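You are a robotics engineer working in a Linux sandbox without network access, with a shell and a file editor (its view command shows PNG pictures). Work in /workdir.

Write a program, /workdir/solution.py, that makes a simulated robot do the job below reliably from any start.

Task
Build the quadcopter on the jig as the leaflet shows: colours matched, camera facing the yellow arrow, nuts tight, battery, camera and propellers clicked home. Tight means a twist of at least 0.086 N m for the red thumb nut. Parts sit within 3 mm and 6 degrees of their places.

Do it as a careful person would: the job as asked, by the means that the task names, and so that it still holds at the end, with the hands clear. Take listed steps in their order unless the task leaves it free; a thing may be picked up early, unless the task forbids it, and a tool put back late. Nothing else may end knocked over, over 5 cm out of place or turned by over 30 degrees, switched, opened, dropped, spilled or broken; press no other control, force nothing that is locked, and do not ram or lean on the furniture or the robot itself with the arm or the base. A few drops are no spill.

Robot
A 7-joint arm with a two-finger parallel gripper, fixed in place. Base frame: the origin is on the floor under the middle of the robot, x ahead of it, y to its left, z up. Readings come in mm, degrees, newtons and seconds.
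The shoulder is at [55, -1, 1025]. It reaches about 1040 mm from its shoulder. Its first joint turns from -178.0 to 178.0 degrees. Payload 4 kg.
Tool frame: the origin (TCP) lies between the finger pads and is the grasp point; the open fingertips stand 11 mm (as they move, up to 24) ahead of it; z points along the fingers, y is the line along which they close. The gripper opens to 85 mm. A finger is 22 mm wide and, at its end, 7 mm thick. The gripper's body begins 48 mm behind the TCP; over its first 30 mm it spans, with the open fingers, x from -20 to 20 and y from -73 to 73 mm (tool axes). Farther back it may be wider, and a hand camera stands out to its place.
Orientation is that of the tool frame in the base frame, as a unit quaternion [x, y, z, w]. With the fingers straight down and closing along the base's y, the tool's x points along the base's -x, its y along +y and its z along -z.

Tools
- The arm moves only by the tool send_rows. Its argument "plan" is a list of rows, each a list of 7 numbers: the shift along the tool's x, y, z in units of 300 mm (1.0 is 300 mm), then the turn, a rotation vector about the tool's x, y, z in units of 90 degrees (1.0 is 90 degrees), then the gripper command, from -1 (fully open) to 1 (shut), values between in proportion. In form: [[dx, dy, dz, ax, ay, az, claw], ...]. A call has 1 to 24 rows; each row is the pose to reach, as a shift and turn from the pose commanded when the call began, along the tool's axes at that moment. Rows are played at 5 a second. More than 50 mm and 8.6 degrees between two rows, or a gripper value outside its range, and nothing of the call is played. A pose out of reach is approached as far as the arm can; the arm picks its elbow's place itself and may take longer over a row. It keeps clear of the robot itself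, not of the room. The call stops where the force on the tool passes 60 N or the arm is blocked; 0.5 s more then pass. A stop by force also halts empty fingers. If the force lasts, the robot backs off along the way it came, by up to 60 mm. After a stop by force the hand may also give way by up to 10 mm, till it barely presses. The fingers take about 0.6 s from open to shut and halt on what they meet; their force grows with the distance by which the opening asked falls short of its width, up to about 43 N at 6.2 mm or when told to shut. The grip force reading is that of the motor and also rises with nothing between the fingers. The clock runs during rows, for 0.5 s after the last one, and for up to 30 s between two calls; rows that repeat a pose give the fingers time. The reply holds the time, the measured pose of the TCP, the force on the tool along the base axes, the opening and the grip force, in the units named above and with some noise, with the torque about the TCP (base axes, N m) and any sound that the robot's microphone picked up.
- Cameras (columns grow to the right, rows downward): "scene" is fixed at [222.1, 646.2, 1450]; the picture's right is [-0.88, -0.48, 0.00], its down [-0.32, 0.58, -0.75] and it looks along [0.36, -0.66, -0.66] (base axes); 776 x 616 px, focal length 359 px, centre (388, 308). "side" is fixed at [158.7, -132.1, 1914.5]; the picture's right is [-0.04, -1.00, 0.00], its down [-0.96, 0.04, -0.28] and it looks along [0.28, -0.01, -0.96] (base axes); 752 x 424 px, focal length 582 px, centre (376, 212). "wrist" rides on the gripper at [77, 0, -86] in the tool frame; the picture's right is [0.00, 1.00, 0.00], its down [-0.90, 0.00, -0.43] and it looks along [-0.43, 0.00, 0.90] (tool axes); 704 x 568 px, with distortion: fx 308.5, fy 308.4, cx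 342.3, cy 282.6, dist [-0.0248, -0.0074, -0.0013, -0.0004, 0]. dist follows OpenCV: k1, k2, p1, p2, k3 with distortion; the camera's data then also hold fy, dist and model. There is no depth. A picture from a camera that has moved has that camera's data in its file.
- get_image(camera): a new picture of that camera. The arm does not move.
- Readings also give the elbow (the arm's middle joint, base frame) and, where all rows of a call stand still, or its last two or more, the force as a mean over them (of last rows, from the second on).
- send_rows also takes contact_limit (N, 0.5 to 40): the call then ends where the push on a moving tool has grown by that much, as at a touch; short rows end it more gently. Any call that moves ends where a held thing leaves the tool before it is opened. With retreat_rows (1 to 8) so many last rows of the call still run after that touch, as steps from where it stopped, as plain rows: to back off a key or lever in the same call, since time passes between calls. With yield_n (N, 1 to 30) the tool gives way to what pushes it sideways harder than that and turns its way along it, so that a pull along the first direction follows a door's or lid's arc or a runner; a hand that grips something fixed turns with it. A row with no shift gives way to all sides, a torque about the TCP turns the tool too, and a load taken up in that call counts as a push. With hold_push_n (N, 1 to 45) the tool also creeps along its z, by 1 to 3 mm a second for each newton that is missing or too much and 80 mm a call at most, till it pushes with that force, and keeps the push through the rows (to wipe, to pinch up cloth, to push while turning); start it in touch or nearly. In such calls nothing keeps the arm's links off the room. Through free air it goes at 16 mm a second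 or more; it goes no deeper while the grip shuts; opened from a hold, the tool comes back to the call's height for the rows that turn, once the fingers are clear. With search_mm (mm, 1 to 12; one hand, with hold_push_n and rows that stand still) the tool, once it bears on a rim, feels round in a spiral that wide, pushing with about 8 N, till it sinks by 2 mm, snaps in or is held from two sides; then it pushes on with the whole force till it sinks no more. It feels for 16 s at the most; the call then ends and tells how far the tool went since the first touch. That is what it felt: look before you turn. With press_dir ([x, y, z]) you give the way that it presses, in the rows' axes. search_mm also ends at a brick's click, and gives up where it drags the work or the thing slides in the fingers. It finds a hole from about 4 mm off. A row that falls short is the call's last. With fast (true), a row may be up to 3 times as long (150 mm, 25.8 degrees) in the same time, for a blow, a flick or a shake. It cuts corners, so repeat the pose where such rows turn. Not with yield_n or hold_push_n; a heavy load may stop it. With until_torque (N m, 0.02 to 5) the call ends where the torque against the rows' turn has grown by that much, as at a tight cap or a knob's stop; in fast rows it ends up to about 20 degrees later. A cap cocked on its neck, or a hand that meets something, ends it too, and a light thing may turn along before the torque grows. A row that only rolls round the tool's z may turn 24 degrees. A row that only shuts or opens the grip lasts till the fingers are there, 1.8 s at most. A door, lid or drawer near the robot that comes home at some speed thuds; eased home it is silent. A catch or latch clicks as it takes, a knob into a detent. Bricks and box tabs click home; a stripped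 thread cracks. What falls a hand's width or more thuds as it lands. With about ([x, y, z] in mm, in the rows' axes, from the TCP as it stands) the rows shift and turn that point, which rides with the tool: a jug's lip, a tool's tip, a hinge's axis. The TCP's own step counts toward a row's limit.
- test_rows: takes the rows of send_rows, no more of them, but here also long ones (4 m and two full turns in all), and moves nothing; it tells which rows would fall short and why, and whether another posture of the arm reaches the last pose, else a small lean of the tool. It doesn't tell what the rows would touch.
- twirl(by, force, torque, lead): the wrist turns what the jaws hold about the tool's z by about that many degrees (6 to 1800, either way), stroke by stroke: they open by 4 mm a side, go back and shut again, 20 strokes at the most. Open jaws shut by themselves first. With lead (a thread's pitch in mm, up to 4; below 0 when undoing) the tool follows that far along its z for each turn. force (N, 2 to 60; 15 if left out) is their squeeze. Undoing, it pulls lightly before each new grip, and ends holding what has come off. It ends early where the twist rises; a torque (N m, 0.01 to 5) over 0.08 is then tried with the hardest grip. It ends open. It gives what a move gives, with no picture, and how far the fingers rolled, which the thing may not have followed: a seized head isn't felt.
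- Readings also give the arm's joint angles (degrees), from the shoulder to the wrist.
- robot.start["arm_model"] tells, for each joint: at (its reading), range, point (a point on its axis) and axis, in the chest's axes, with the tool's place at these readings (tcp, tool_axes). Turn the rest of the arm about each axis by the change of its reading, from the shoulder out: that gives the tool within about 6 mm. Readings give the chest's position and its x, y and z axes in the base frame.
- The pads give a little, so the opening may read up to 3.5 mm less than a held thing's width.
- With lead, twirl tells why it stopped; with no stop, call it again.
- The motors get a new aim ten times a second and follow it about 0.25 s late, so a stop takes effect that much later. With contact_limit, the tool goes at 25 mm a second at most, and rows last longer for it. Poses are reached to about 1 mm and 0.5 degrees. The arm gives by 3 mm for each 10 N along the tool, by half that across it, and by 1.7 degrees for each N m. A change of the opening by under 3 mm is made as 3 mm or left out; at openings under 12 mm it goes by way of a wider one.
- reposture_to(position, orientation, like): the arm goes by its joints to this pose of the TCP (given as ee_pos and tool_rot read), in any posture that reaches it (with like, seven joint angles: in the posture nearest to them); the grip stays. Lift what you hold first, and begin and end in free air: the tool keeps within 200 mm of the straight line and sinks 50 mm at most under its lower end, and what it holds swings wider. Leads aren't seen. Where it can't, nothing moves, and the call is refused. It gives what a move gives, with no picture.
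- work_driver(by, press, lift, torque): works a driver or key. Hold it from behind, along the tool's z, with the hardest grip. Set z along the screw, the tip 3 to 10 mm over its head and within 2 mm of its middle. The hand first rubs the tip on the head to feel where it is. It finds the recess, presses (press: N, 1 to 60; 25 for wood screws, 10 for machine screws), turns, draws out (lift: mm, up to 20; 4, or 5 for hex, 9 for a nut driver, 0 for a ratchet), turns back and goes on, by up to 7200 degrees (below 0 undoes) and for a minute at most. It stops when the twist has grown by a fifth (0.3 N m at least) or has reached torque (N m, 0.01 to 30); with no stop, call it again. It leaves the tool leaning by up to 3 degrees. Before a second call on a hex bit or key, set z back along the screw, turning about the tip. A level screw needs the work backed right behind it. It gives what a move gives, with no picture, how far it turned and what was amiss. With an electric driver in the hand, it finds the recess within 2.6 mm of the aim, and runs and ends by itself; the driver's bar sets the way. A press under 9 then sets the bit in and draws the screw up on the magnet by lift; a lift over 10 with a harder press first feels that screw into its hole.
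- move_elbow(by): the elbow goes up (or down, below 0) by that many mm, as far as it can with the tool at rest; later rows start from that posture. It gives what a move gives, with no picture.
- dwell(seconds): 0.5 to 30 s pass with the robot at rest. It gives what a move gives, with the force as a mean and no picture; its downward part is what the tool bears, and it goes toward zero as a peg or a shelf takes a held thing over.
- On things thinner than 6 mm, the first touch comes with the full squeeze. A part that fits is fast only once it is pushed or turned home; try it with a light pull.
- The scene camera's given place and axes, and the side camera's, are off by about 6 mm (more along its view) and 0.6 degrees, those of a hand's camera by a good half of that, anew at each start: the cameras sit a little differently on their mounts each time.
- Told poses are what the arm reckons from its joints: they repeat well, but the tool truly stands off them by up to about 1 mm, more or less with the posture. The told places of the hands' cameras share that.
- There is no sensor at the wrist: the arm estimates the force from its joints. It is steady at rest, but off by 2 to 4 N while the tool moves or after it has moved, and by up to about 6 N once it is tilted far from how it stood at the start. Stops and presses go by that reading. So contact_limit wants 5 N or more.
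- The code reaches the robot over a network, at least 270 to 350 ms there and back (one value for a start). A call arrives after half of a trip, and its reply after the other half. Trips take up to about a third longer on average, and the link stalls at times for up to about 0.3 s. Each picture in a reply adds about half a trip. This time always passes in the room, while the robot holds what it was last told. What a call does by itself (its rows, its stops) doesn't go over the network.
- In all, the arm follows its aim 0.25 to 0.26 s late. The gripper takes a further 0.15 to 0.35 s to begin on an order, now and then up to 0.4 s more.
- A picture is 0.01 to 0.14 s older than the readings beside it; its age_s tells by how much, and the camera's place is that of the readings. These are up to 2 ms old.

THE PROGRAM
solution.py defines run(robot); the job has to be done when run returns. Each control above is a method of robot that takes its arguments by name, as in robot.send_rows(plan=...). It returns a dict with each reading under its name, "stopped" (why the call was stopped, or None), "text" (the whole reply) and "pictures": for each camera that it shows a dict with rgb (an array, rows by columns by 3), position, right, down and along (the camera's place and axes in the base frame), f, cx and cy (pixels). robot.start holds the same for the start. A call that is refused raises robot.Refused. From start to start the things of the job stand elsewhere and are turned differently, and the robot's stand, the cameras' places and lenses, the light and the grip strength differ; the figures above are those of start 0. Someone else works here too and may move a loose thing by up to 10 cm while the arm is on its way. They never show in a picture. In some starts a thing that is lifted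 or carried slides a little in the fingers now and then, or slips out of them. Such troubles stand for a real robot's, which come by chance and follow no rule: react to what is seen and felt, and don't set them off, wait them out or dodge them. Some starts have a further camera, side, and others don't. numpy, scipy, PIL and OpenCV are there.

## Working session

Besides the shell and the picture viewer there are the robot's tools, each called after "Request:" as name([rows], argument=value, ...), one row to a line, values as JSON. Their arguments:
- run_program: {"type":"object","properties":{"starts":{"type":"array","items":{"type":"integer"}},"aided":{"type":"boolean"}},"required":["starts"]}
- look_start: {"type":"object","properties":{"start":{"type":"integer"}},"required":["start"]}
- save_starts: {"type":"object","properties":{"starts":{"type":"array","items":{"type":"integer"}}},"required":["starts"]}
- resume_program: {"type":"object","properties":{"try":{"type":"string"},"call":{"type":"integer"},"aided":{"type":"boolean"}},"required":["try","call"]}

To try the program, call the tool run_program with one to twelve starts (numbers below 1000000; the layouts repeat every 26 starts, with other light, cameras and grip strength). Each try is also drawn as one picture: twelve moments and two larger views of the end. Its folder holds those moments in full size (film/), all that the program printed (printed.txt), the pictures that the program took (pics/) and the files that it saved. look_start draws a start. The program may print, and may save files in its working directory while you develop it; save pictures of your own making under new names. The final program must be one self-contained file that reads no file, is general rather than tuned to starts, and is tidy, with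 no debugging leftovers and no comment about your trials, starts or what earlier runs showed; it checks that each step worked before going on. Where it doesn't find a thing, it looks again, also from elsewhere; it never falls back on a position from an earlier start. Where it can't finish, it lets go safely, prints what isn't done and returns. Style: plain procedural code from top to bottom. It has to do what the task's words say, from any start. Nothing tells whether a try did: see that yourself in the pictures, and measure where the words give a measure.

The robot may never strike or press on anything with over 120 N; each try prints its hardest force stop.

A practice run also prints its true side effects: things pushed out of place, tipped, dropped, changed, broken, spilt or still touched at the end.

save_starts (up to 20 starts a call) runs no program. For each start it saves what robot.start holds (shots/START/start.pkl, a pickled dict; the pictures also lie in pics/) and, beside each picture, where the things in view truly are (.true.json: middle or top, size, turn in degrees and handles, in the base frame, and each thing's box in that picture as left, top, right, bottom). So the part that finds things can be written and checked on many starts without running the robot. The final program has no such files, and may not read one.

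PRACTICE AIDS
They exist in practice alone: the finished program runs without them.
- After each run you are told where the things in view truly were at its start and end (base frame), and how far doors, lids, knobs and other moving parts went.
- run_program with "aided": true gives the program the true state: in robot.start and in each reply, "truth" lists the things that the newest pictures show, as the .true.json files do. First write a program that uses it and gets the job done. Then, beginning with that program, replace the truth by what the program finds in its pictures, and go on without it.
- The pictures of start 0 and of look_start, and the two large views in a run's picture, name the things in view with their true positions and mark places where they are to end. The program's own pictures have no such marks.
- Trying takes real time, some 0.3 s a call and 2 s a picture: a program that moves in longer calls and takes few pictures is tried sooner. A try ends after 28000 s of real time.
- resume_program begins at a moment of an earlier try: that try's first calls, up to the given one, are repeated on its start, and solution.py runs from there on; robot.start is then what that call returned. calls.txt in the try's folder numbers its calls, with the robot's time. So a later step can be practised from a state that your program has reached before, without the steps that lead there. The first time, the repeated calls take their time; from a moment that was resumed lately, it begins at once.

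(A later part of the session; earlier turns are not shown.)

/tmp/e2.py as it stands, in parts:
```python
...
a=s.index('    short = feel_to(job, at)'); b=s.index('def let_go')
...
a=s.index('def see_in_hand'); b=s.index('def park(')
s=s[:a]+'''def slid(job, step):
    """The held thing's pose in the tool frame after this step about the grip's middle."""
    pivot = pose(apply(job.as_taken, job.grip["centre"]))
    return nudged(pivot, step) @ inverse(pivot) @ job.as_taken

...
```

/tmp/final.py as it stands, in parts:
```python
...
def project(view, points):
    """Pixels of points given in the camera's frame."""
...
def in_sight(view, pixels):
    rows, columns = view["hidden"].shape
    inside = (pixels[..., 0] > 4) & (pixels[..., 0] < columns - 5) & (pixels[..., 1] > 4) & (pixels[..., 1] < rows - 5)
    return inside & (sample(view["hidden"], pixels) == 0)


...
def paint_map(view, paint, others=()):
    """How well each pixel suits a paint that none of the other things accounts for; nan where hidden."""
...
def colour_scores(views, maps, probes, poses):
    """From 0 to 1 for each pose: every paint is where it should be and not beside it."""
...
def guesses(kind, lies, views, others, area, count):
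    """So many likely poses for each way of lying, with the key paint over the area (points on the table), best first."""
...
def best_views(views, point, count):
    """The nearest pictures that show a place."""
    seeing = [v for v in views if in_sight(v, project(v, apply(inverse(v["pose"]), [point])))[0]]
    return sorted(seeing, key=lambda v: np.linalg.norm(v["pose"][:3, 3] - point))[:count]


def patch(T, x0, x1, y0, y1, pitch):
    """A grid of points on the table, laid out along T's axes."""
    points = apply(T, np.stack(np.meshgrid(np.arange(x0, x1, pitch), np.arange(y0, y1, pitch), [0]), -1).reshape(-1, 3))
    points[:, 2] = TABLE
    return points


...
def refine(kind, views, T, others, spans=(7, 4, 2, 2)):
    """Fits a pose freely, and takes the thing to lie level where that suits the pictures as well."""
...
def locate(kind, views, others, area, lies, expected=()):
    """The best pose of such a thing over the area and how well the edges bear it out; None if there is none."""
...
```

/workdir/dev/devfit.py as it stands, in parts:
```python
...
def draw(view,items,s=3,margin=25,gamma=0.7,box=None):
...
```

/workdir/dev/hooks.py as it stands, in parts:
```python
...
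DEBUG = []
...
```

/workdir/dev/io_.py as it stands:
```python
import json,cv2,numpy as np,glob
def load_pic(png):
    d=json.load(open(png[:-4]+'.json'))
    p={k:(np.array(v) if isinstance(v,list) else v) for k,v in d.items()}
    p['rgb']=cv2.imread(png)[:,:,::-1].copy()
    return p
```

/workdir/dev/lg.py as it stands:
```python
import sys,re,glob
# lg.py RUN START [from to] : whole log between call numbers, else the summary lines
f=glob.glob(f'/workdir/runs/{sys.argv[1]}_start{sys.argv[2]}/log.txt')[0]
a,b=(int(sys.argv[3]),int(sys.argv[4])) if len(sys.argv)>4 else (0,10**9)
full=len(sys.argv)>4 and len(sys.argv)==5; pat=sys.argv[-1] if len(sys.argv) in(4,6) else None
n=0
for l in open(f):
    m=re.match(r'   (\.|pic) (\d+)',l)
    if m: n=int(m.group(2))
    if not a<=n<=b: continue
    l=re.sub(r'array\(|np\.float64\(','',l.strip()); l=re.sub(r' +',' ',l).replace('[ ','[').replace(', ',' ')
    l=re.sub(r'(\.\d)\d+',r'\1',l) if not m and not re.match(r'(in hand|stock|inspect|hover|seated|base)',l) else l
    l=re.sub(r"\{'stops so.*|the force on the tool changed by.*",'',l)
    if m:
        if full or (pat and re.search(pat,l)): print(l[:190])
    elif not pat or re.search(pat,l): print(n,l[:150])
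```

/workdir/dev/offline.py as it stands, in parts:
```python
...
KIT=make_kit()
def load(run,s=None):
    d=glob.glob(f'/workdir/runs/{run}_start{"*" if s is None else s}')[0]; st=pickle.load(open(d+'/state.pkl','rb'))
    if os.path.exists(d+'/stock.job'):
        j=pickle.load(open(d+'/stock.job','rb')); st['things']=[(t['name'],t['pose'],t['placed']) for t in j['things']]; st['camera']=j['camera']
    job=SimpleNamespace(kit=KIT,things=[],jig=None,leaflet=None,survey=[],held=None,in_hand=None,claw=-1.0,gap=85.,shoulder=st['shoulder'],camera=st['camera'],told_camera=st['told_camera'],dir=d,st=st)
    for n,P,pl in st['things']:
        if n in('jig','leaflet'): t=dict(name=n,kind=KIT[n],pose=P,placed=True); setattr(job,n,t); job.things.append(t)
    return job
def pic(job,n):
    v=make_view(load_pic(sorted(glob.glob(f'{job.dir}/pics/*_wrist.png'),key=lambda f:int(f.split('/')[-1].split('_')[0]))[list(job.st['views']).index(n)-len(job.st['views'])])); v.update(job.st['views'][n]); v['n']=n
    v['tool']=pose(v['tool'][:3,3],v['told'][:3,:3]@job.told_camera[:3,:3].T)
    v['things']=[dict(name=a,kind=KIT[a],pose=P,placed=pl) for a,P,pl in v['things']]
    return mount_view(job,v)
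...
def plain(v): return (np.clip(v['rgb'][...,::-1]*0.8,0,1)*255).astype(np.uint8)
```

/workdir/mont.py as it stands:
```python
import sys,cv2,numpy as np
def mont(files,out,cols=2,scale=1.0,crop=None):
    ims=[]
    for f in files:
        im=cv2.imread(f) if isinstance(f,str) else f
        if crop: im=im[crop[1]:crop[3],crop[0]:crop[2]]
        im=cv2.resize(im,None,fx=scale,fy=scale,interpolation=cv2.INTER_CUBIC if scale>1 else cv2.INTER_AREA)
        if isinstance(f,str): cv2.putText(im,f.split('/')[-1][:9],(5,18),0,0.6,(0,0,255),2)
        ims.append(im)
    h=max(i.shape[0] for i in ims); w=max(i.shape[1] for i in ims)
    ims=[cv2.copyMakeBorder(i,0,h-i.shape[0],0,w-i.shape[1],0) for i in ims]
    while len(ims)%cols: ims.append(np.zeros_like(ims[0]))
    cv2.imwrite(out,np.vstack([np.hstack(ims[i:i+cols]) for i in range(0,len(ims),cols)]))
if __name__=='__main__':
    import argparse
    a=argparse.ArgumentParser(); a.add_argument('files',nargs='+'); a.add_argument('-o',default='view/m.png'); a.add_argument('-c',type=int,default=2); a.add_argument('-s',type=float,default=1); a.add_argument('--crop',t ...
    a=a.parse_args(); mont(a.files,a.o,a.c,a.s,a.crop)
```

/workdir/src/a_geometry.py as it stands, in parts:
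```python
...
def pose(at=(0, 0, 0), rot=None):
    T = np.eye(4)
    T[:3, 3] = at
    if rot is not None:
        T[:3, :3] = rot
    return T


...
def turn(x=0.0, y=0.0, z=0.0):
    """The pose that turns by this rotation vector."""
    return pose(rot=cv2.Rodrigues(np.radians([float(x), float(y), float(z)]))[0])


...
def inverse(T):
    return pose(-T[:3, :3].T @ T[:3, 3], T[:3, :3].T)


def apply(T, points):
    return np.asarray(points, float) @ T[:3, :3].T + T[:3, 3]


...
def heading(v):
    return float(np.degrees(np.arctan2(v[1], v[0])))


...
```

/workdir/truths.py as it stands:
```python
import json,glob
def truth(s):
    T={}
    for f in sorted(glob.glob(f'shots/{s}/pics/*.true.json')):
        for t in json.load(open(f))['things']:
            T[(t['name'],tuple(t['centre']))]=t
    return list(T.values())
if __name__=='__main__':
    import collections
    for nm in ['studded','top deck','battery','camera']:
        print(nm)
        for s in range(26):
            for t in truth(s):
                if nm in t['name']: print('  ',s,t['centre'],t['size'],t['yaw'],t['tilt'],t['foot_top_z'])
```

```bash
cd /workdir && cat dev/devfit.py | head -50; python dev/lg.py 032 172 0 400 'stock|pic|arrow|calib|Look|END|TROUBLE' | cut -c1-160 | head -120; cat runs/032_start172/printed.txt; ls runs/032_start172 runs/032_start172/pics | head -40
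```

```text
import sys; sys.path[:0]=['/workdir/dev','/workdir']
import glob,re
_G=globals()
for _f in sorted(glob.glob('/workdir/src/[a-z]_*.py')): exec(compile(open(_f).read(),_f,'exec'),_G)
exec(open('/workdir/dev/hooks.py').read()); log=lambda *a: print(re.sub(r"np.float64\(([^)]*)\)|(-?\d+\.\d\d)\d+",lambda m: m.group(2) or "%.1f"%float(m.group(1))," ".join(map(str,a))))
from io_ import load_pic
from mont import mont
MOUNT0=pose((77,0,-86),np.array([[0,1,0],[-0.9028,0,-0.4301],[-0.4301,0,0.9028]]).T)
def V(run,n,cam='wrist'):
    v=make_view(load_pic(glob.glob(f'/workdir/runs/{run}*/pics/{n:03d}_{cam}.png')[0]))
    if cam=='wrist':
        for poly in ([(0,425),(130,400),(172,355),(200,325),(232,325),(240,372),(205,470),(215,490),(470,490),(485,468),(440,372),(448,323),(484,323),(515,355),(560,400),(704,420),(704,568),(0,568)],):
            cv2.fillPoly(v['hidden'],[np.array(poly)],1)
    return v
def draw(view,items,s=3,margin=25,gamma=0.7,box=None):
    pts=[]
    for shape,T in items:
        e=outline(view,shape,T)
        if e: pts.append((project(view,apply(T,e['point'])),e['border']))
    allp=np.vstack([p for p,_ in pts]) if pts else np.array([[0,0],[704,568]])
    H,W=view['rgb'].shape[:2]
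    x0,y0=np.maximum(allp.min(0)-margin,0).astype(int); x1,y1=np.minimum(allp.max(0)+margin,(W,H)).astype(int)
    if box: x0,y0,x1,y1=box
    if s>20: s=s/max(x1-x0,y1-y0)
    im=(np.clip(view['rgb'][y0:y1,x0:x1,::-1]*0.8,0,1)**gamma*255).astype(np.uint8)
    im=cv2.resize(im,None,fx=s,fy=s,interpolation=cv2.INTER_CUBIC)
    for p,b in pts:
        for q,bb in zip(p,b):
            cv2.circle(im,tuple((((q-(x0,y0))+0.5)*s*16-8).astype(int)),16,(255,0,255) if bb else (255,255,0),-1,cv2.LINE_AA,4)
    return im
def fit_params(build,par,free,views,place,spread,spans=(4,3,2,2,2),psig=2.0,verbose=True):
    """fit pose vector x and named shape parameters"""
    par=dict(par); x=np.zeros(len(spread)); spread=np.array(spread,float); p0=np.array([par[n] for n in free],float)
    for span in spans:
        sol=build(**par); shape=make_shape(sol,1.5); C=shape['corners']
        dC=[(np.vstack([c for c,_ in build(**{**par,n:par[n]+0.01})])-C)/0.01 for n in free]
        Js=[];ms=[];ws=[]
        for k,v in enumerate(views):
            T=place(x,k); e=outline(v,shape,T)
            if not e: continue
            tg,nm,w=find_edges(v,e,T,span); P=e['point']
            d=C[None]-P[:,None]; al=(d*e['tangent'][:,None]).sum(2); on=np.linalg.norm(d-al[...,None]*e['tangent'][:,None],axis=2)<1e-4
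            ia=np.where(on&(al>0),al,1e9).argmin(1); ib=np.where(on&(al<0),-al,1e9).argmin(1); r=np.arange(len(P))
            wa=(-al[r,ib]/(al[r,ia]-al[r,ib]))[:,None]
            f=lambda y,PP: ((project(v,apply(place(y,k),PP))-tg)*nm).sum(1)
            m=f(x,P)
            J=[(f(x+0.01*ee,P)-m)/0.01 for ee in np.eye(len(x))]+[(f(x,P+0.01*(D[ia]*wa+D[ib]*(1-wa)))-m)/0.01 for D in dC]
            Js.append(np.array(J).T); ms.append(m); ws.append(w)
        J=np.vstack(Js); m=np.concatenate(ms); w=np.concatenate(ws)
        sp=np.r_[spread,np.full(len(free),psig)]; cur=np.r_[x,np.array([par[n] for n in free])-p0]; st=np.zeros(len(sp))
pic 4
pic 6
pic 8
pic 10
pic 12
pic 14
pic 17
pic 20
pic 22
pic 24
pic 26
pic 29
29 arrow 0.8 [np.float32(-0.9) np.float32(0.8)]
pic 32
pic 34
pic 36
pic 38
pic 40
pic 43
43 calibration 0.8 [4.9 -2.7 -0.0 -0.0 -0. 0.1 2.3 2.8 -2.2 -0.1 -0.1 -0.2] [0.3 0.3 0.3 0.0 0.0 0.0]
43 stock green propeller 0.94 [703.71 -13.3 764.16]
43 stock green propeller 0.9 [813.7 121.64 763.45]
43 stock orange propeller 0.95 [777.69 76.4 763.27]
43 stock orange propeller 0.9 [740.65 31.73 763.62]
43 stock green arm 0.88 [265.88 381.97 739.77]
43 stock green arm 0.87 [143.42 609.78 739.62]
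43 stock orange arm 0.8 [420.39 482.18 738.89]
43 stock orange arm 0.75 [299.76 471.89 740.14]
43 stock battery 0.23 [448.69 746.71 752.99]
43 stock nut 0.96 [568.13 567.03 746.17]
43 stock nut 0.94 [272.21 691.02 747.03]
43 stock nut 0.93 [387.86 586.39 746.2 ]
43 stock nut 0.81 [495.72 255.87 754.94]
43 stock deck 0.68 [732.22 300.67 755.8 ]
43 stock plate 0.68 [554.06 127.33 753.94]
43 stock camera 0.93 [333.45 741.38 749.84]
pic 47
pic 49
. 51 elbow_up_along<travel<pick_up 131.0 [544.3 74.6 817.2] F [0.0 1.1 -0.6] gap 85.0 0.1 q [17 37 8 101 0 37 -105]
pic 52
. 53 set_gap<pick_up<take 133.3 [544.2 74.3 817.0] F [0.0 0.9 -0.5] gap 45.2 0.0 q [17 37 8 101 0 37 -105]
. 54 move<pick_up 134.3 [545.2 74.6 814.7] F [0.1 1.2 0.3] gap 45.2 0.0 q [17 38 8 101 0 37 -105]
. 55 feel_to<pick_up 137.1 [548.0 72.2 777.5] F [0.4 0.5 -0.2] gap 45.2 0.0 q [16 42 8 102 -1 32 -104]
. 56 set_gap<pick_up<take 139.0 [548.1 72.1 777.7] F [0.4 0.5 0.0] gap 35.9 51.0 q [16 42 8 102 -1 32 -104]
pic 57
. 58 feel_to<pick_up 141.1 [548.7 72.5 792.3] F [0.4 0.9 -1.6] gap 35.9 50.9 q [16 40 8 101 -1 34 -104]
. 59 move<pick_up 142.1 [548.3 72.0 808.0] F [0.9 0.9 -1.3] gap 35.9 50.3 q [17 39 8 101 -1 36 -104]
59 TROUBLE the plate doesn't sit in the fingers as it should
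pic 67
pic 69
pic 72
pic 74
. 76 elbow_up_along<travel<pick_up 177.0 [496.0 256.5 817.9] F [0.3 1.1 0.2] gap 85.0 0.0 q [28 41 -4 92 3 47 27]
pic 77
. 78 set_gap<pick_up<take 179.1 [496.0 256.5 817.7] F [0.2 1.3 0.1] gap 26.1 0.1 q [28 41 -4 92 3 47 27]
. 79 move<pick_up 180.1 [496.4 256.7 816.5] F [-0.4 2.7 0.2] gap 26.1 0.1 q [28 41 -3 92 3 47 27]
. 80 feel_to<pick_up 182.9 [496.7 255.7 778.0] F [0.8 1.5 1.3] gap 26.1 0.1 q [28 45 -3 93 3 42 27]
. 81 set_gap<pick_up<take 184.3 [496.8 256.0 778.4] F [0.9 1.1 0.9] gap 17.6 50.9 q [28 45 -3 93 3 42 27]
pic 82
. 83 feel_to<pick_up 186.4 [496.4 255.9 792.8] F [1.3 1.1 -0.4] gap 17.6 50.9 q [28 44 -3 93 3 44 27]
. 84 move<pick_up 187.4 [496.4 256.2 808.6] F [-0.6 1.2 -0.7] gap 17.6 50.4 q [28 42 -4 92 3 46 27]
pic 86
90 TROUBLE the nut was in the way
pic 94
pic 96
pic 98
. 99 set_gap<pick_up<take 210.4 [544.2 74.9 816.4] F [1.3 1.1 0.9] gap 45.2 0.0 q [6 38 -8 101 16 37 61]
. 100 move<pick_up 211.3 [544.0 75.0 814.3] F [0.8 1.2 0.9] gap 45.2 0.0 q [6 38 -8 101 17 37 60]
. 101 feel_to<pick_up 214.2 [548.3 71.9 777.1] F [-0.5 0.7 1.0] gap 45.2 0.1 q [6 42 -7 102 18 33 60]
. 102 set_gap<pick_up<take 216.1 [548.4 72.4 776.9] F [0.6 0.2 0.4] gap 35.9 50.8 q [6 42 -8 101 18 33 60]
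pic 103
. 104 feel_to<pick_up 218.3 [548.5 72.6 790.7] F [0.0 0.7 -1.8] gap 35.9 51.0 q [6 41 -8 101 17 35 60]
. 105 move<pick_up 219.3 [548.4 72.2 807.0] F [0.6 0.2 -0.7] gap 35.9 50.3 q [5 39 -9 100 17 37 61]
pic 107
pic 114
pic 116
pic 119
pic 121
pic 123
. 124 set_gap<pick_up<take 244.8 [306.2 364.4 815.5] F [1.0 1.3 1.3] gap 36.7 0.0 q [54 35 -3 106 3 39 8]
. 125 move<pick_up 245.8 [306.2 364.5 814.2] F [0.8 1.2 2.0] gap 36.7 0.1 q [54 35 -3 106 3 39 8]
. 126 feel_to<pick_up 248.6 [306.5 364.7 775.0] F [0.9 1.1 0.1] gap 36.7 0.1 q [54 40 -3 107 4 33 7]
. 127 set_gap<pick_up<take 250.2 [306.6 364.9 775.4] F [0.8 1.2 0.6] gap 28.1 50.2 q [54 40 -3 107 4 33 7]
pic 128
. 129 feel_to<pick_up 252.5 [306.6 364.6 789.7] F [0.5 1.0 -0.4] gap 28.1 50.7 q [54 38 -3 107 3 35 7]
. 130 move<pick_up 253.4 [306.6 364.6 805.7] F [0.9 1.2 -0.5] gap 28.1 51.0 q [54 36 -3 106 3 37 8]
pic 135
pic 143
pic 146
pic 149
pic 151
. 153 elbow_up_along<travel<pick_up 294.3 [391.5 514.7 819.0] F [0.2 1.3 -0.2] gap 85.0 0.2 q [51 52 -12 70 12 57 102]
pic 155
. 156 set_gap<pick_up<take 298.6 [404.3 523.1 814.4] F [0.9 0.8 0.2] gap 37.4 0.1 q [48 57 -20 61 18 64 134]
. 157 move<pick_up 299.6 [405.1 523.5 813.2] F [0.4 0.3 -0.1] gap 37.4 0.0 q [48 57 -20 61 18 64 134]
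. 158 feel_to<pick_up 302.4 [405.0 523.4 775.7] F [-0.8 0.8 1.2] gap 37.4 0.2 q [48 60 -19 62 19 60 133]
. 159 set_gap<pick_up<take 303.8 [404.9 523.3 775.6] F [-0.8 0.7 1.3] gap 28.1 50.7 q [48 60 -19 62 19 60 133]
pic 160
. 161 feel_to<pick_up 305.8 [404.9 523.2 790.3] F [-0.7 0.5 -1.5] gap 28.1 50.2 q [48 59 -19 62 19 62 133]
. 162 move<pick_up 307.0 [405.0 522.9 805.9] F [0.0 0.7 -0.3] gap 28.1 50.6 q [48 58 -20 61 18 64 134]
pic 166
pic 173
pic 175
pic 178
pic 180
pic 182
. 183 set_gap<pick_up<take 343.6 [110.4 579.4 815.4] F [0.6 -0.1 0.3] gap 37.4 0.0 q [80 50 -9 74 8 56 42]
. 184 move<pick_up 344.5 [111.4 579.9 814.1] F [-0.5 0.0 0.7] gap 37.4 0.0 q [80 50 -9 74 8 56 42]
. 185 feel_to<pick_up 347.3 [111.0 580.4 775.3] F [0.5 0.8 1.5] gap 37.4 0.1 q [81 53 -8 76 8 52 42]
. 186 set_gap<pick_up<take 348.7 [111.2 580.1 775.0] F [0.6 0.7 2.0] gap 28.1 50.8 q [81 53 -8 76 8 52 42]
pic 187
. 188 feel_to<pick_up 350.9 [111.1 579.8 789.9] F [0.7 1.5 -1.0] gap 28.1 50.9 q [81 52 -8 75 8 53 42]
. 189 move<pick_up 351.8 [111.3 578.9 805.3] F [-0.9 0.1 -0.6] gap 28.1 50.9 q [81 50 -8 75 8 55 42]
pic 193
pic 201
pic 203
pic 206
pic 208
pic 210
. 211 set_gap<pick_up<take 390.7 [268.9 503.6 815.5] F [0.4 1.4 0.9] gap 37.4 0.1 q [61 46 -11 83 10 52 -30]
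Trying again: the plate doesn't sit in the fingers as it should
Trying again: the nut was in the way
Not done: no battery is to be seen. Not fitted: green propeller, green propeller, orange propeller, orange propeller, battery, camera
runs/032_start172:
calls.txt
film
film.png
log.txt
pics
printed.txt
solution.py
state.pkl

runs/032_start172/pics:
000_scene.json
000_scene.png
000_side.json
000_side.png
000_wrist.json
000_wrist.png
005_wrist.json
005_wrist.png
008_wrist.json
008_wrist.png
010_wrist.json
010_wrist.png
013_wrist.json
013_wrist.png
015_wrist.json
015_wrist.png
018_wrist.json
018_wrist.png
021_wrist.json
021_wrist.png
025_wrist.json
025_wrist.png
028_wrist.json
028_wrist.png
030_wrist.json
030_wrist.png
033_wrist.json
033_wrist.png
036_wrist.json
```

```bash
cd /workdir && cat > dev/t_c.py <<'EOF'
from offline import *
import devfit; G=devfit._G
job=load('032',172); ns=[4,6,8,10,12,14,17,20,22,24,26,29]
vs=[pic(job,n) for n in ns]
P=np.array([464,766,753.])
print(job.leaflet['pose'].round(1)); print(apply(inverse(job.leaflet['pose']),[P]))
ims=[]
for v in sorted(vs,key=lambda v:np.linalg.norm(v['pose'][:3,3]-P))[:6]:
    p=project(v,apply(inverse(v['pose']),[P]))[0]; print(v['n'],p,in_sight(v,p[None]))
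    im=plain(v).copy(); im[v['hidden']>0]=im[v['hidden']>0]//2+np.uint8([0,0,100]); cv2.circle(im,tuple(p.astype(int).tolist()),30,(0,255,0),1); ims.append(im)
mont(ims[:4],'view/a.png',2)
EOF
python dev/t_c.py; python -c "
from truths import truth
t=truth(16)
for x in (t if isinstance(t,list) else t.values()): print(x)
" | cut -c1-200 | head -30
```

```text
[[  0.8   0.6   0.  743.4]
 [ -0.6   0.8  -0.  486.5]
 [ -0.    0.    1.  740. ]
 [  0.    0.    0.    1. ]]
[[-392.61   44.98   12.97]]
14 [407.41  56.96] [ True]
12 [128.38  85.04] [ True]
22 [ 111.67 -361.8 ] [False]
20 [ 728.36 -253.74] [False]
17 [667.81 145.05] [ True]
10 [-94.16 228.85] [False]
{'name': 'studded bottom plate', 'centre': [553.0, 128.0, 764.0], 'size': [89.0, 140.0, 20.0], 'yaw': -4.0, 'tilt': 7, 'foot_top_z': [746.0, 782.0], 'box': [130, 377, 233, 415]}
{'name': 'green motor arm', 'centre': [266.0, 382.0, 758.0], 'size': [123.0, 28.0, 36.0], 'yaw': -24.0, 'tilt': 0, 'foot_top_z': [740.0, 776.0], 'box': [334, 137, 398, 252]}
{'name': 'orange motor arm', 'centre': [421.0, 482.0, 758.0], 'size': [123.0, 28.0, 36.0], 'yaw': 111.0, 'tilt': 0, 'foot_top_z': [740.0, 776.0], 'box': [391, 297, 491, 340]}
{'name': 'green motor arm', 'centre': [144.0, 610.0, 758.0], 'size': [123.0, 28.0, 36.0], 'yaw': -137.0, 'tilt': 0, 'foot_top_z': [740.0, 776.0], 'box': [568, -7, 645, 126]}
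{'name': 'orange motor arm', 'centre': [300.0, 472.0, 758.0], 'size': [123.0, 28.0, 36.0], 'yaw': 135.0, 'tilt': 0, 'foot_top_z': [740.0, 776.0], 'box': [399, 184, 499, 269]}
{'name': 'top deck', 'centre': [732.0, 300.0, 763.0], 'size': [89.0, 140.0, 12.0], 'yaw': -30.0, 'tilt': 0, 'foot_top_z': [757.0, 769.0], 'box': [266, 461, 348, 500]}
{'name': 'red thumb nut', 'centre': [388.0, 586.0, 747.0], 'size': [18.0, 18.0, 14.0], 'yaw': 80.0, 'tilt': 0, 'foot_top_z': [740.0, 754.0], 'box': [519, 293, 537, 309]}
{'name': 'red thumb nut', 'centre': [568.0, 567.0, 747.0], 'size': [18.0, 18.0, 14.0], 'yaw': -155.0, 'tilt': 0, 'foot_top_z': [740.0, 754.0]}
{'name': 'red thumb nut', 'centre': [273.0, 691.0, 747.0], 'size': [18.0, 18.0, 14.0], 'yaw': 151.0, 'tilt': 0, 'foot_top_z': [740.0, 754.0], 'box': [635, 197, 658, 216]}
{'name': 'red thumb nut', 'centre': [496.0, 256.0, 756.0], 'size': [18.0, 18.0, 14.0], 'yaw': 6.0, 'tilt': 0, 'foot_top_z': [749.0, 763.0], 'box': [259, 367, 273, 382]}
{'name': 'blue flight battery', 'centre': [464.0, 766.0, 753.0], 'size': [30.0, 68.0, 27.0], 'yaw': -126.0, 'tilt': 0, 'foot_top_z': [740.0, 767.0], 'box': [610, 323, 678, 378]}
{'name': 'white nose camera', 'centre': [330.0, 744.0, 750.0], 'size': [21.0, 29.0, 29.0], 'yaw': 132.0, 'tilt': 90, 'foot_top_z': [740.0, 761.0], 'box': [647, 244, 687, 276]}
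{'name': 'green two-blade propeller', 'centre': [704.0, -13.0, 764.0], 'size': [127.0, 18.0, 8.0], 'yaw': -35.0, 'tilt': 0, 'foot_top_z': [760.0, 768.0]}
{'name': 'orange two-blade propeller', 'centre': [740.0, 32.0, 764.0], 'size': [127.0, 18.0, 8.0], 'yaw': -42.0, 'tilt': 0, 'foot_top_z': [760.0, 768.0]}
{'name': 'green two-blade propeller', 'centre': [814.0, 122.0, 764.0], 'size': [127.0, 18.0, 8.0], 'yaw': -37.0, 'tilt': 0, 'foot_top_z': [760.0, 768.0], 'box': [217, 494, 229, 507]}
{'name': 'orange two-blade propeller', 'centre': [777.0, 77.0, 764.0], 'size': [127.0, 18.0, 8.0], 'yaw': -44.0, 'tilt': 0, 'foot_top_z': [760.0, 768.0]}
```

View /workdir/view/a.png

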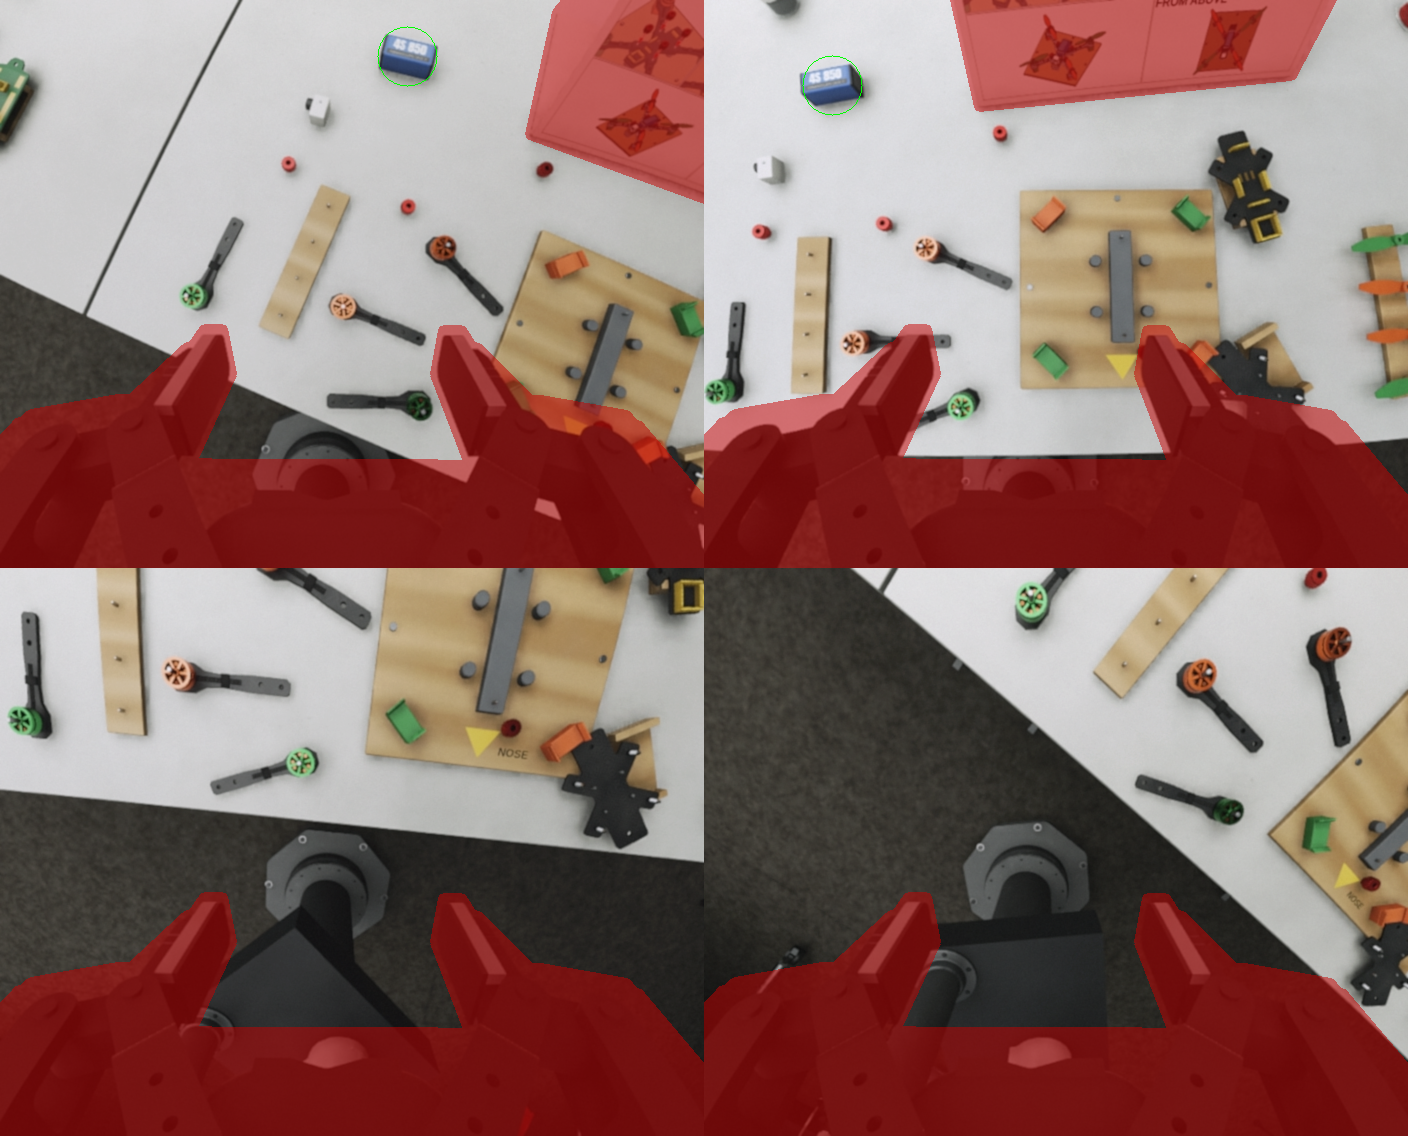

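```bash
cd /workdir && cat > dev/t_c.py <<'EOF'
from offline import *
import devfit; G=devfit._G
job=load('032',172); ns=[4,6,8,10,12,14,17,20,22,24,26,29]
vs=[pic(job,n) for n in ns]
P=np.array([464,766,753.])
J=job.jig['pose']; B=J if J[:3,1]@(job.shoulder-J[:3,3])>0 else J@turn(z=180)
print(apply(inverse(B),[P]), apply(inverse(B),[job.leaflet['pose'][:3,3]]))
k=KIT['battery']
for y0 in (-360,-450):
    DEBUG.clear(); T,s=locate(k,vs,job.things,patch(B,-590,590,y0,215,3.5),k['lies'][:1]); print(y0,s,T[:3,3])
    for sc,su,U in DEBUG: print('  ',sc,su,U[:3,3].round(1),U[:3,2].round(2))
EOF
python dev/t_c.py; cat dev/layouts.py; cat > dev/t_ext.py <<'EOF'
from offline import *
import json
from layouts import *
EOF
grep -l . runs/03[12]_start*/state.pkl | wc -l
```

```text
[[ 358.66 -259.5     3.39]] [[ -36.52 -259.82   -9.62]]
-360 0.22749590834697217 [448.69 746.71 752.99]
   0.59 0.19 [455.3 749.4 761.5] [-0.  0.  1.]
   0.57 0.24 [449.6 748.5 751.1] [-0.  0.  1.]
   0.63 0.21 [454.6 759.6 752.8] [-0.  0.  1.]
   0.62 0.1 [445.7 758.  755.3] [-0. -0.  1.]
   0.54 0.23 [448.7 746.7 753. ] [-0.  0.  1.]
   0.6 0.14 [446.  752.3 761.9] [0.   0.07 1.  ]
-450 0.22620904836193448 [450.22 751.7  751.93]
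   0.59 0.18 [455.3 749.4 761.5] [-0.  0.  1.]
   0.62 0.23 [450.2 751.7 751.9] [ 0. -0.  1.]
   0.63 0.2 [454.7 759.6 752.2] [-0.  0.  1.]
   0.61 0.09 [444.4 757.6 754.6] [0. 0. 1.]
   0.66 0.2 [451.2 751.2 754.3] [ 0. -0.  1.]
   0.59 0.12 [444.7 753.  762.4] [ 0. -0.  1.]
from offline import *
RUNS={0:('018',26),1:('018',27),2:('020',2),3:('020',3),4:('020',4),5:('020',5),6:('019',32),7:('020',7),8:('019',34),9:('019',35),10:('019',36),11:('019',37),12:('020',12),13:('020',13),14:('008',14),15:('018',41),16:('019',42),17:('021',17),18:('020',18),19:('020',19),20:('021',20),21:('020',21),22:('019',48),23:('020',23),24:('018',50),25:('019',51)}
def layout(l):
    job=load(*RUNS[l]); ns=list(job.st['views']); job.survey=[pic(job,n) for n in ns[:12]]; job.bench=job.jig['pose']; return job
24
```

```bash
cd /workdir && cat > dev/t_c.py <<'EOF'
from offline import *
import devfit; G=devfit._G
job=load('032',172); ns=[4,6,8,10,12,14,17,20,22,24,26,29]
vs=[pic(job,n) for n in ns]
P=np.array([464,766,753.])
J=job.jig['pose']; B=J if J[:3,1]@(job.shoulder-J[:3,3])>0 else J@turn(z=180)
k=KIT['battery']; lie=k['lies'][0]
T0=pose((464,766,740))@turn(z=-126)@lie['pose']
near=best_views(vs,P,3); print([v['n'] for v in near])
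T,s=refine(k,near,T0,job.things); print(s,T[:3,3],heading(T[:3,0]))
maps={p:[paint_map(v,p,job.things) for v in vs] for p,_,_ in lie['probes']}
print([p for p,_,_ in lie['probes']], colour_scores(vs,maps,lie['probes'],(T@inverse(lie['pose']))[None]))
for sc,U in guesses(k,[lie],vs,job.things,patch(B,-590,590,-360,215,3.5),6): print(sc,U[:3,3],heading(U[:3,0]))
ims=[]
for v in near:
    p=project(v,apply(inverse(v['pose']),[P]))[0].astype(int); x0,y0=max(p[0]-60,0),max(p[1]-50,0)
    ims.append(draw(v,[(k['shape'],inverse(v['pose'])@T)],4,box=(x0,y0,min(x0+120,704),y0+100)))
    m=np.nan_to_num(paint_map(v,'blue',job.things))[y0:y0+100,x0:x0+120]; ims.append(cv2.resize(np.uint8(np.dstack([m]*3)*255),None,fx=4,fy=4))
mont(ims,'view/a.png',2)
EOF
python dev/t_c.py
```

```text
[14, 12, 17]
0.8172757475083057 [463.09 765.23 753.99] -125.91099577821458
[np.str_('blue')] [0.56]
0.6788793563842773 [451.06 747.96 762.1 ] 20.000000659393134
0.6661935997009277 [451.01 752.91 753.1 ] 49.99999868188684
0.6532126188278198 [451.07 757.86 753.1 ] 20.000000659393134
0.6444681644439697 [446.14 757.84 753.1 ] 0.0
0.6382393074035644 [448.53 745.49 762.1 ] 49.99999868188684
0.6238836240768433 [443.66 750.42 762.1 ] 0.0
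```

View /workdir/view/a.png

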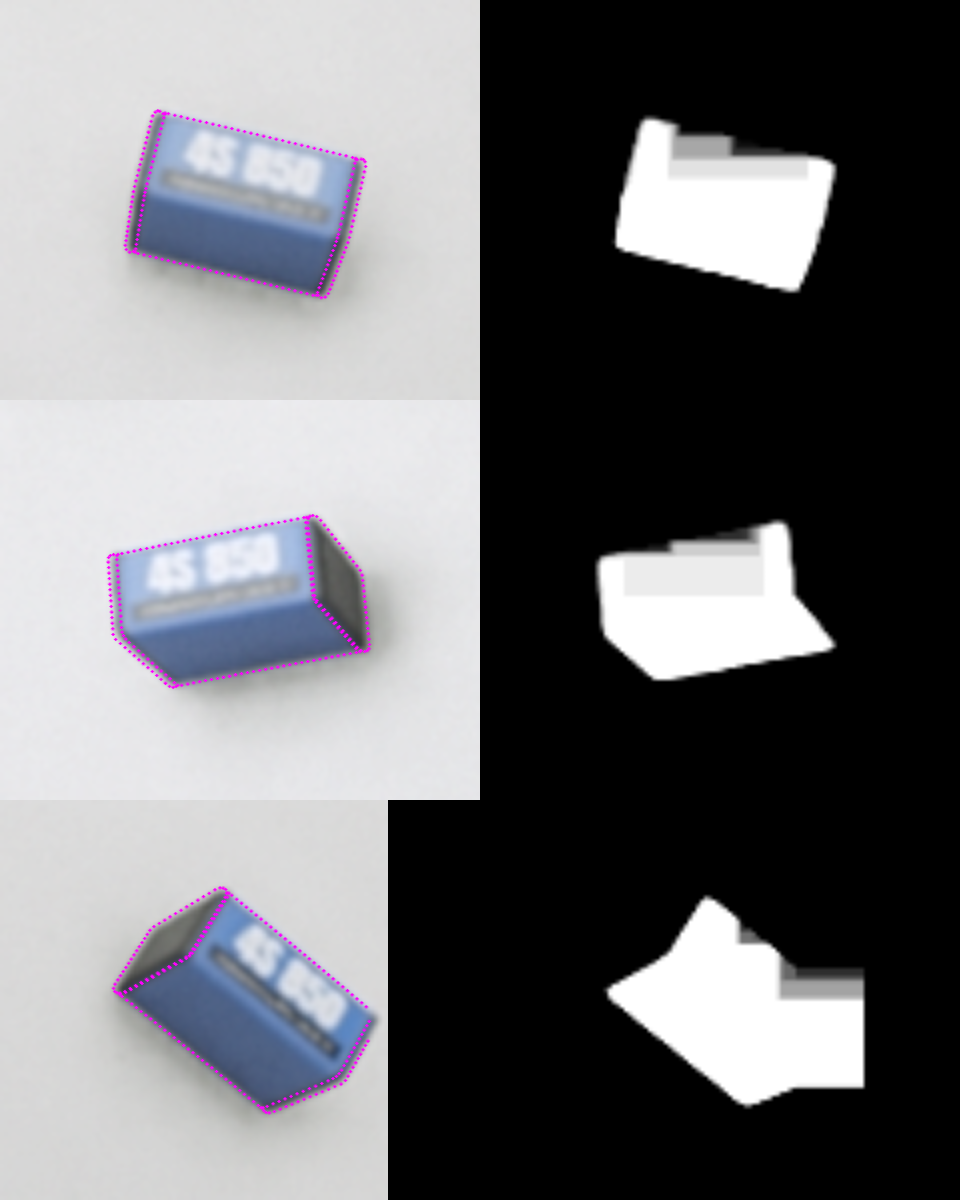

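```bash
cd /workdir && grep -h "^stock" runs/03[12]_start*/log.txt | awk '{n=$2; i=3; if ($3=="propeller"||$3=="arm"){n=$3;i=4}; print n,$i}' | sort -k1,1 -k2,2n | awk '{a[$1]=a[$1]" "$2} END{for(k in a){print k, substr(a[k],1,110)}}'
cat > dev/t_d.py <<'EOF'
from offline import *
import devfit; G=devfit._G
job=load('032',166); ns=list(job.st['views']); print(ns[:60])
L=job.leaflet; J=job.jig['pose']; B=J if J[:3,1]@(job.shoulder-J[:3,3])>0 else J@turn(z=180)
print(apply(inverse(B),[L['pose'][:3,3]]), heading(L['pose'][:3,0])-heading(B[:3,0]))
job.leaflet=None
kind=KIT['leaflet']
for a in (0,18,36):
    vs=[pic(job,n) for n in ns[a:a+12]]
    facing = dict(kind["lies"][0], yaws=heading(B[:3, 0]) + np.arange(150, 211, 2))
    found = guesses(kind, [facing], vs, [job.jig], patch(B, -350, 350, -480, -180, 7), 3)
    for sc,U in found: print(a,sc,U[:3,3],heading(U[:3,0]))
    if a==0:
        print([p for p,_,_ in facing['probes']])
        ims=[]
        for v in best_views(vs,L['pose'][:3,3],2):
            ims.append(draw(v,[(kind['shape'],inverse(v['pose'])@L['pose'])],1,box=(0,0,704,568)))
            m=np.nan_to_num(paint_map(v,'wood',[job.jig])); ims.append(np.uint8(np.dstack([m]*3)*255))
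        mont(ims,'view/a.png',2)
EOF
python dev/t_d.py; grep -n "def leaflet_solids" -A14 src/b_shapes.py
```

```text
camera  0.55 0.65 0.7 0.7 0.71 0.76 0.77 0.77 0.77 0.78 0.78 0.79 0.79 0.8 0.81 0.84 0.84 0.84 0.87 0.87 0.88 0.89 0.
battery  0.23 0.25 0.27 0.52 0.59 0.65 0.75 0.79 0.8 0.81 0.81 0.82 0.83 0.83 0.84 0.86 0.86 0.87 0.88 0.9 0.9 0.91 0.
nut  0.56 0.58 0.6 0.63 0.66 0.68 0.7 0.78 0.79 0.79 0.79 0.79 0.79 0.8 0.81 0.82 0.82 0.83 0.84 0.84 0.84 0.85 0.
plate  0.49 0.55 0.56 0.61 0.61 0.63 0.68 0.7 0.75 0.79 0.79 0.8 0.8 0.8 0.8 0.81 0.81 0.81 0.82 0.82 0.85 0.89 0.91
propeller  0.48 0.64 0.65 0.68 0.71 0.79 0.81 0.81 0.82 0.83 0.83 0.83 0.84 0.85 0.85 0.85 0.85 0.85 0.86 0.87 0.88 0.88
arm  0.51 0.51 0.56 0.57 0.6 0.61 0.63 0.64 0.65 0.66 0.67 0.68 0.68 0.68 0.69 0.69 0.7 0.72 0.72 0.72 0.73 0.73 0
deck  0.42 0.49 0.5 0.59 0.61 0.62 0.64 0.66 0.66 0.66 0.66 0.67 0.67 0.68 0.68 0.69 0.69 0.69 0.73 0.75 0.75 0.77 
[3, 6, 9, 11, 13, 16, 19, 21, 23, 25, 28, 31, 34, 36, 38, 41, 44, 48, 50, 52, 54, 56, 58, 60, 63, 65, 67, 69, 72, 77, 79, 81, 84, 87, 90, 92, 94, 96, 98, 100, 103, 106, 108, 110, 112, 115, 118, 120, 122, 125, 128, 133, 135, 138, 143, 147, 154, 156, 159, 161]
[[ -70.66 -265.16   -9.75]] -174.10719235020423
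0 0.36265651121735576 [ 721.52 -268.61  740.  ] -81.67319807533839
0 0.25066405687576687 [ 717.79 -293.03  740.  ] -61.67319888157941
0 0.22322302281856538 [ 688.76 -246.37  740.  ] -107.67319876300294
[np.str_('wood')]
18 0.43326398129953725 [ 737.04 -284.52  740.  ] -79.67319877529475
18 0.3806807989087598 [ 894.66 -265.41  740.  ] -59.67319892863299
18 0.3439083376388321 [ 857.23 -191.56  740.  ] -87.67319842817257
36 0.4089166222140193 [ 738.5  -279.46  740.  ] -77.67319840446463
36 0.2307492937360491 [ 774.22 -468.48  740.  ] -69.67319950954315
36 0.2274112647771835 [ 696.77 -265.15  740.  ] -103.67319835998508
90:def leaflet_solids():
91-    """The leaning sheet with its tan pictures; the origin is the middle of its lower edge."""
92-    pictures = [[(68, 15), (129, 15), (129, 76), (68, 76)], [(-145, 27), (-84, 9), (-58, 57), (-118, 76)],
93-                [(-203, 93), (98, 93), (98, 160), (-203, 160)]]
94-    sheet = solid([(x, y, z) for x in (-211, 211) for y, z in ((0, 0), (150, 260), (190, 0))], "paper")
95-    return [sheet] + moved(turn(x=60), [prism(outline, 0, 0.5, "wood") for outline in pictures])
96-
97-
98-def tip_reach(gap):
99-    """How far the fingertips stand ahead of the TCP."""
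100-    return np.sqrt(57.5 ** 2 - (gap / 2 - 5.7) ** 2) - 33.7
101-
102-
103-def finger_solids(gap, room=0.0):
104-    h, t = gap / 2, tip_reach(gap)
```

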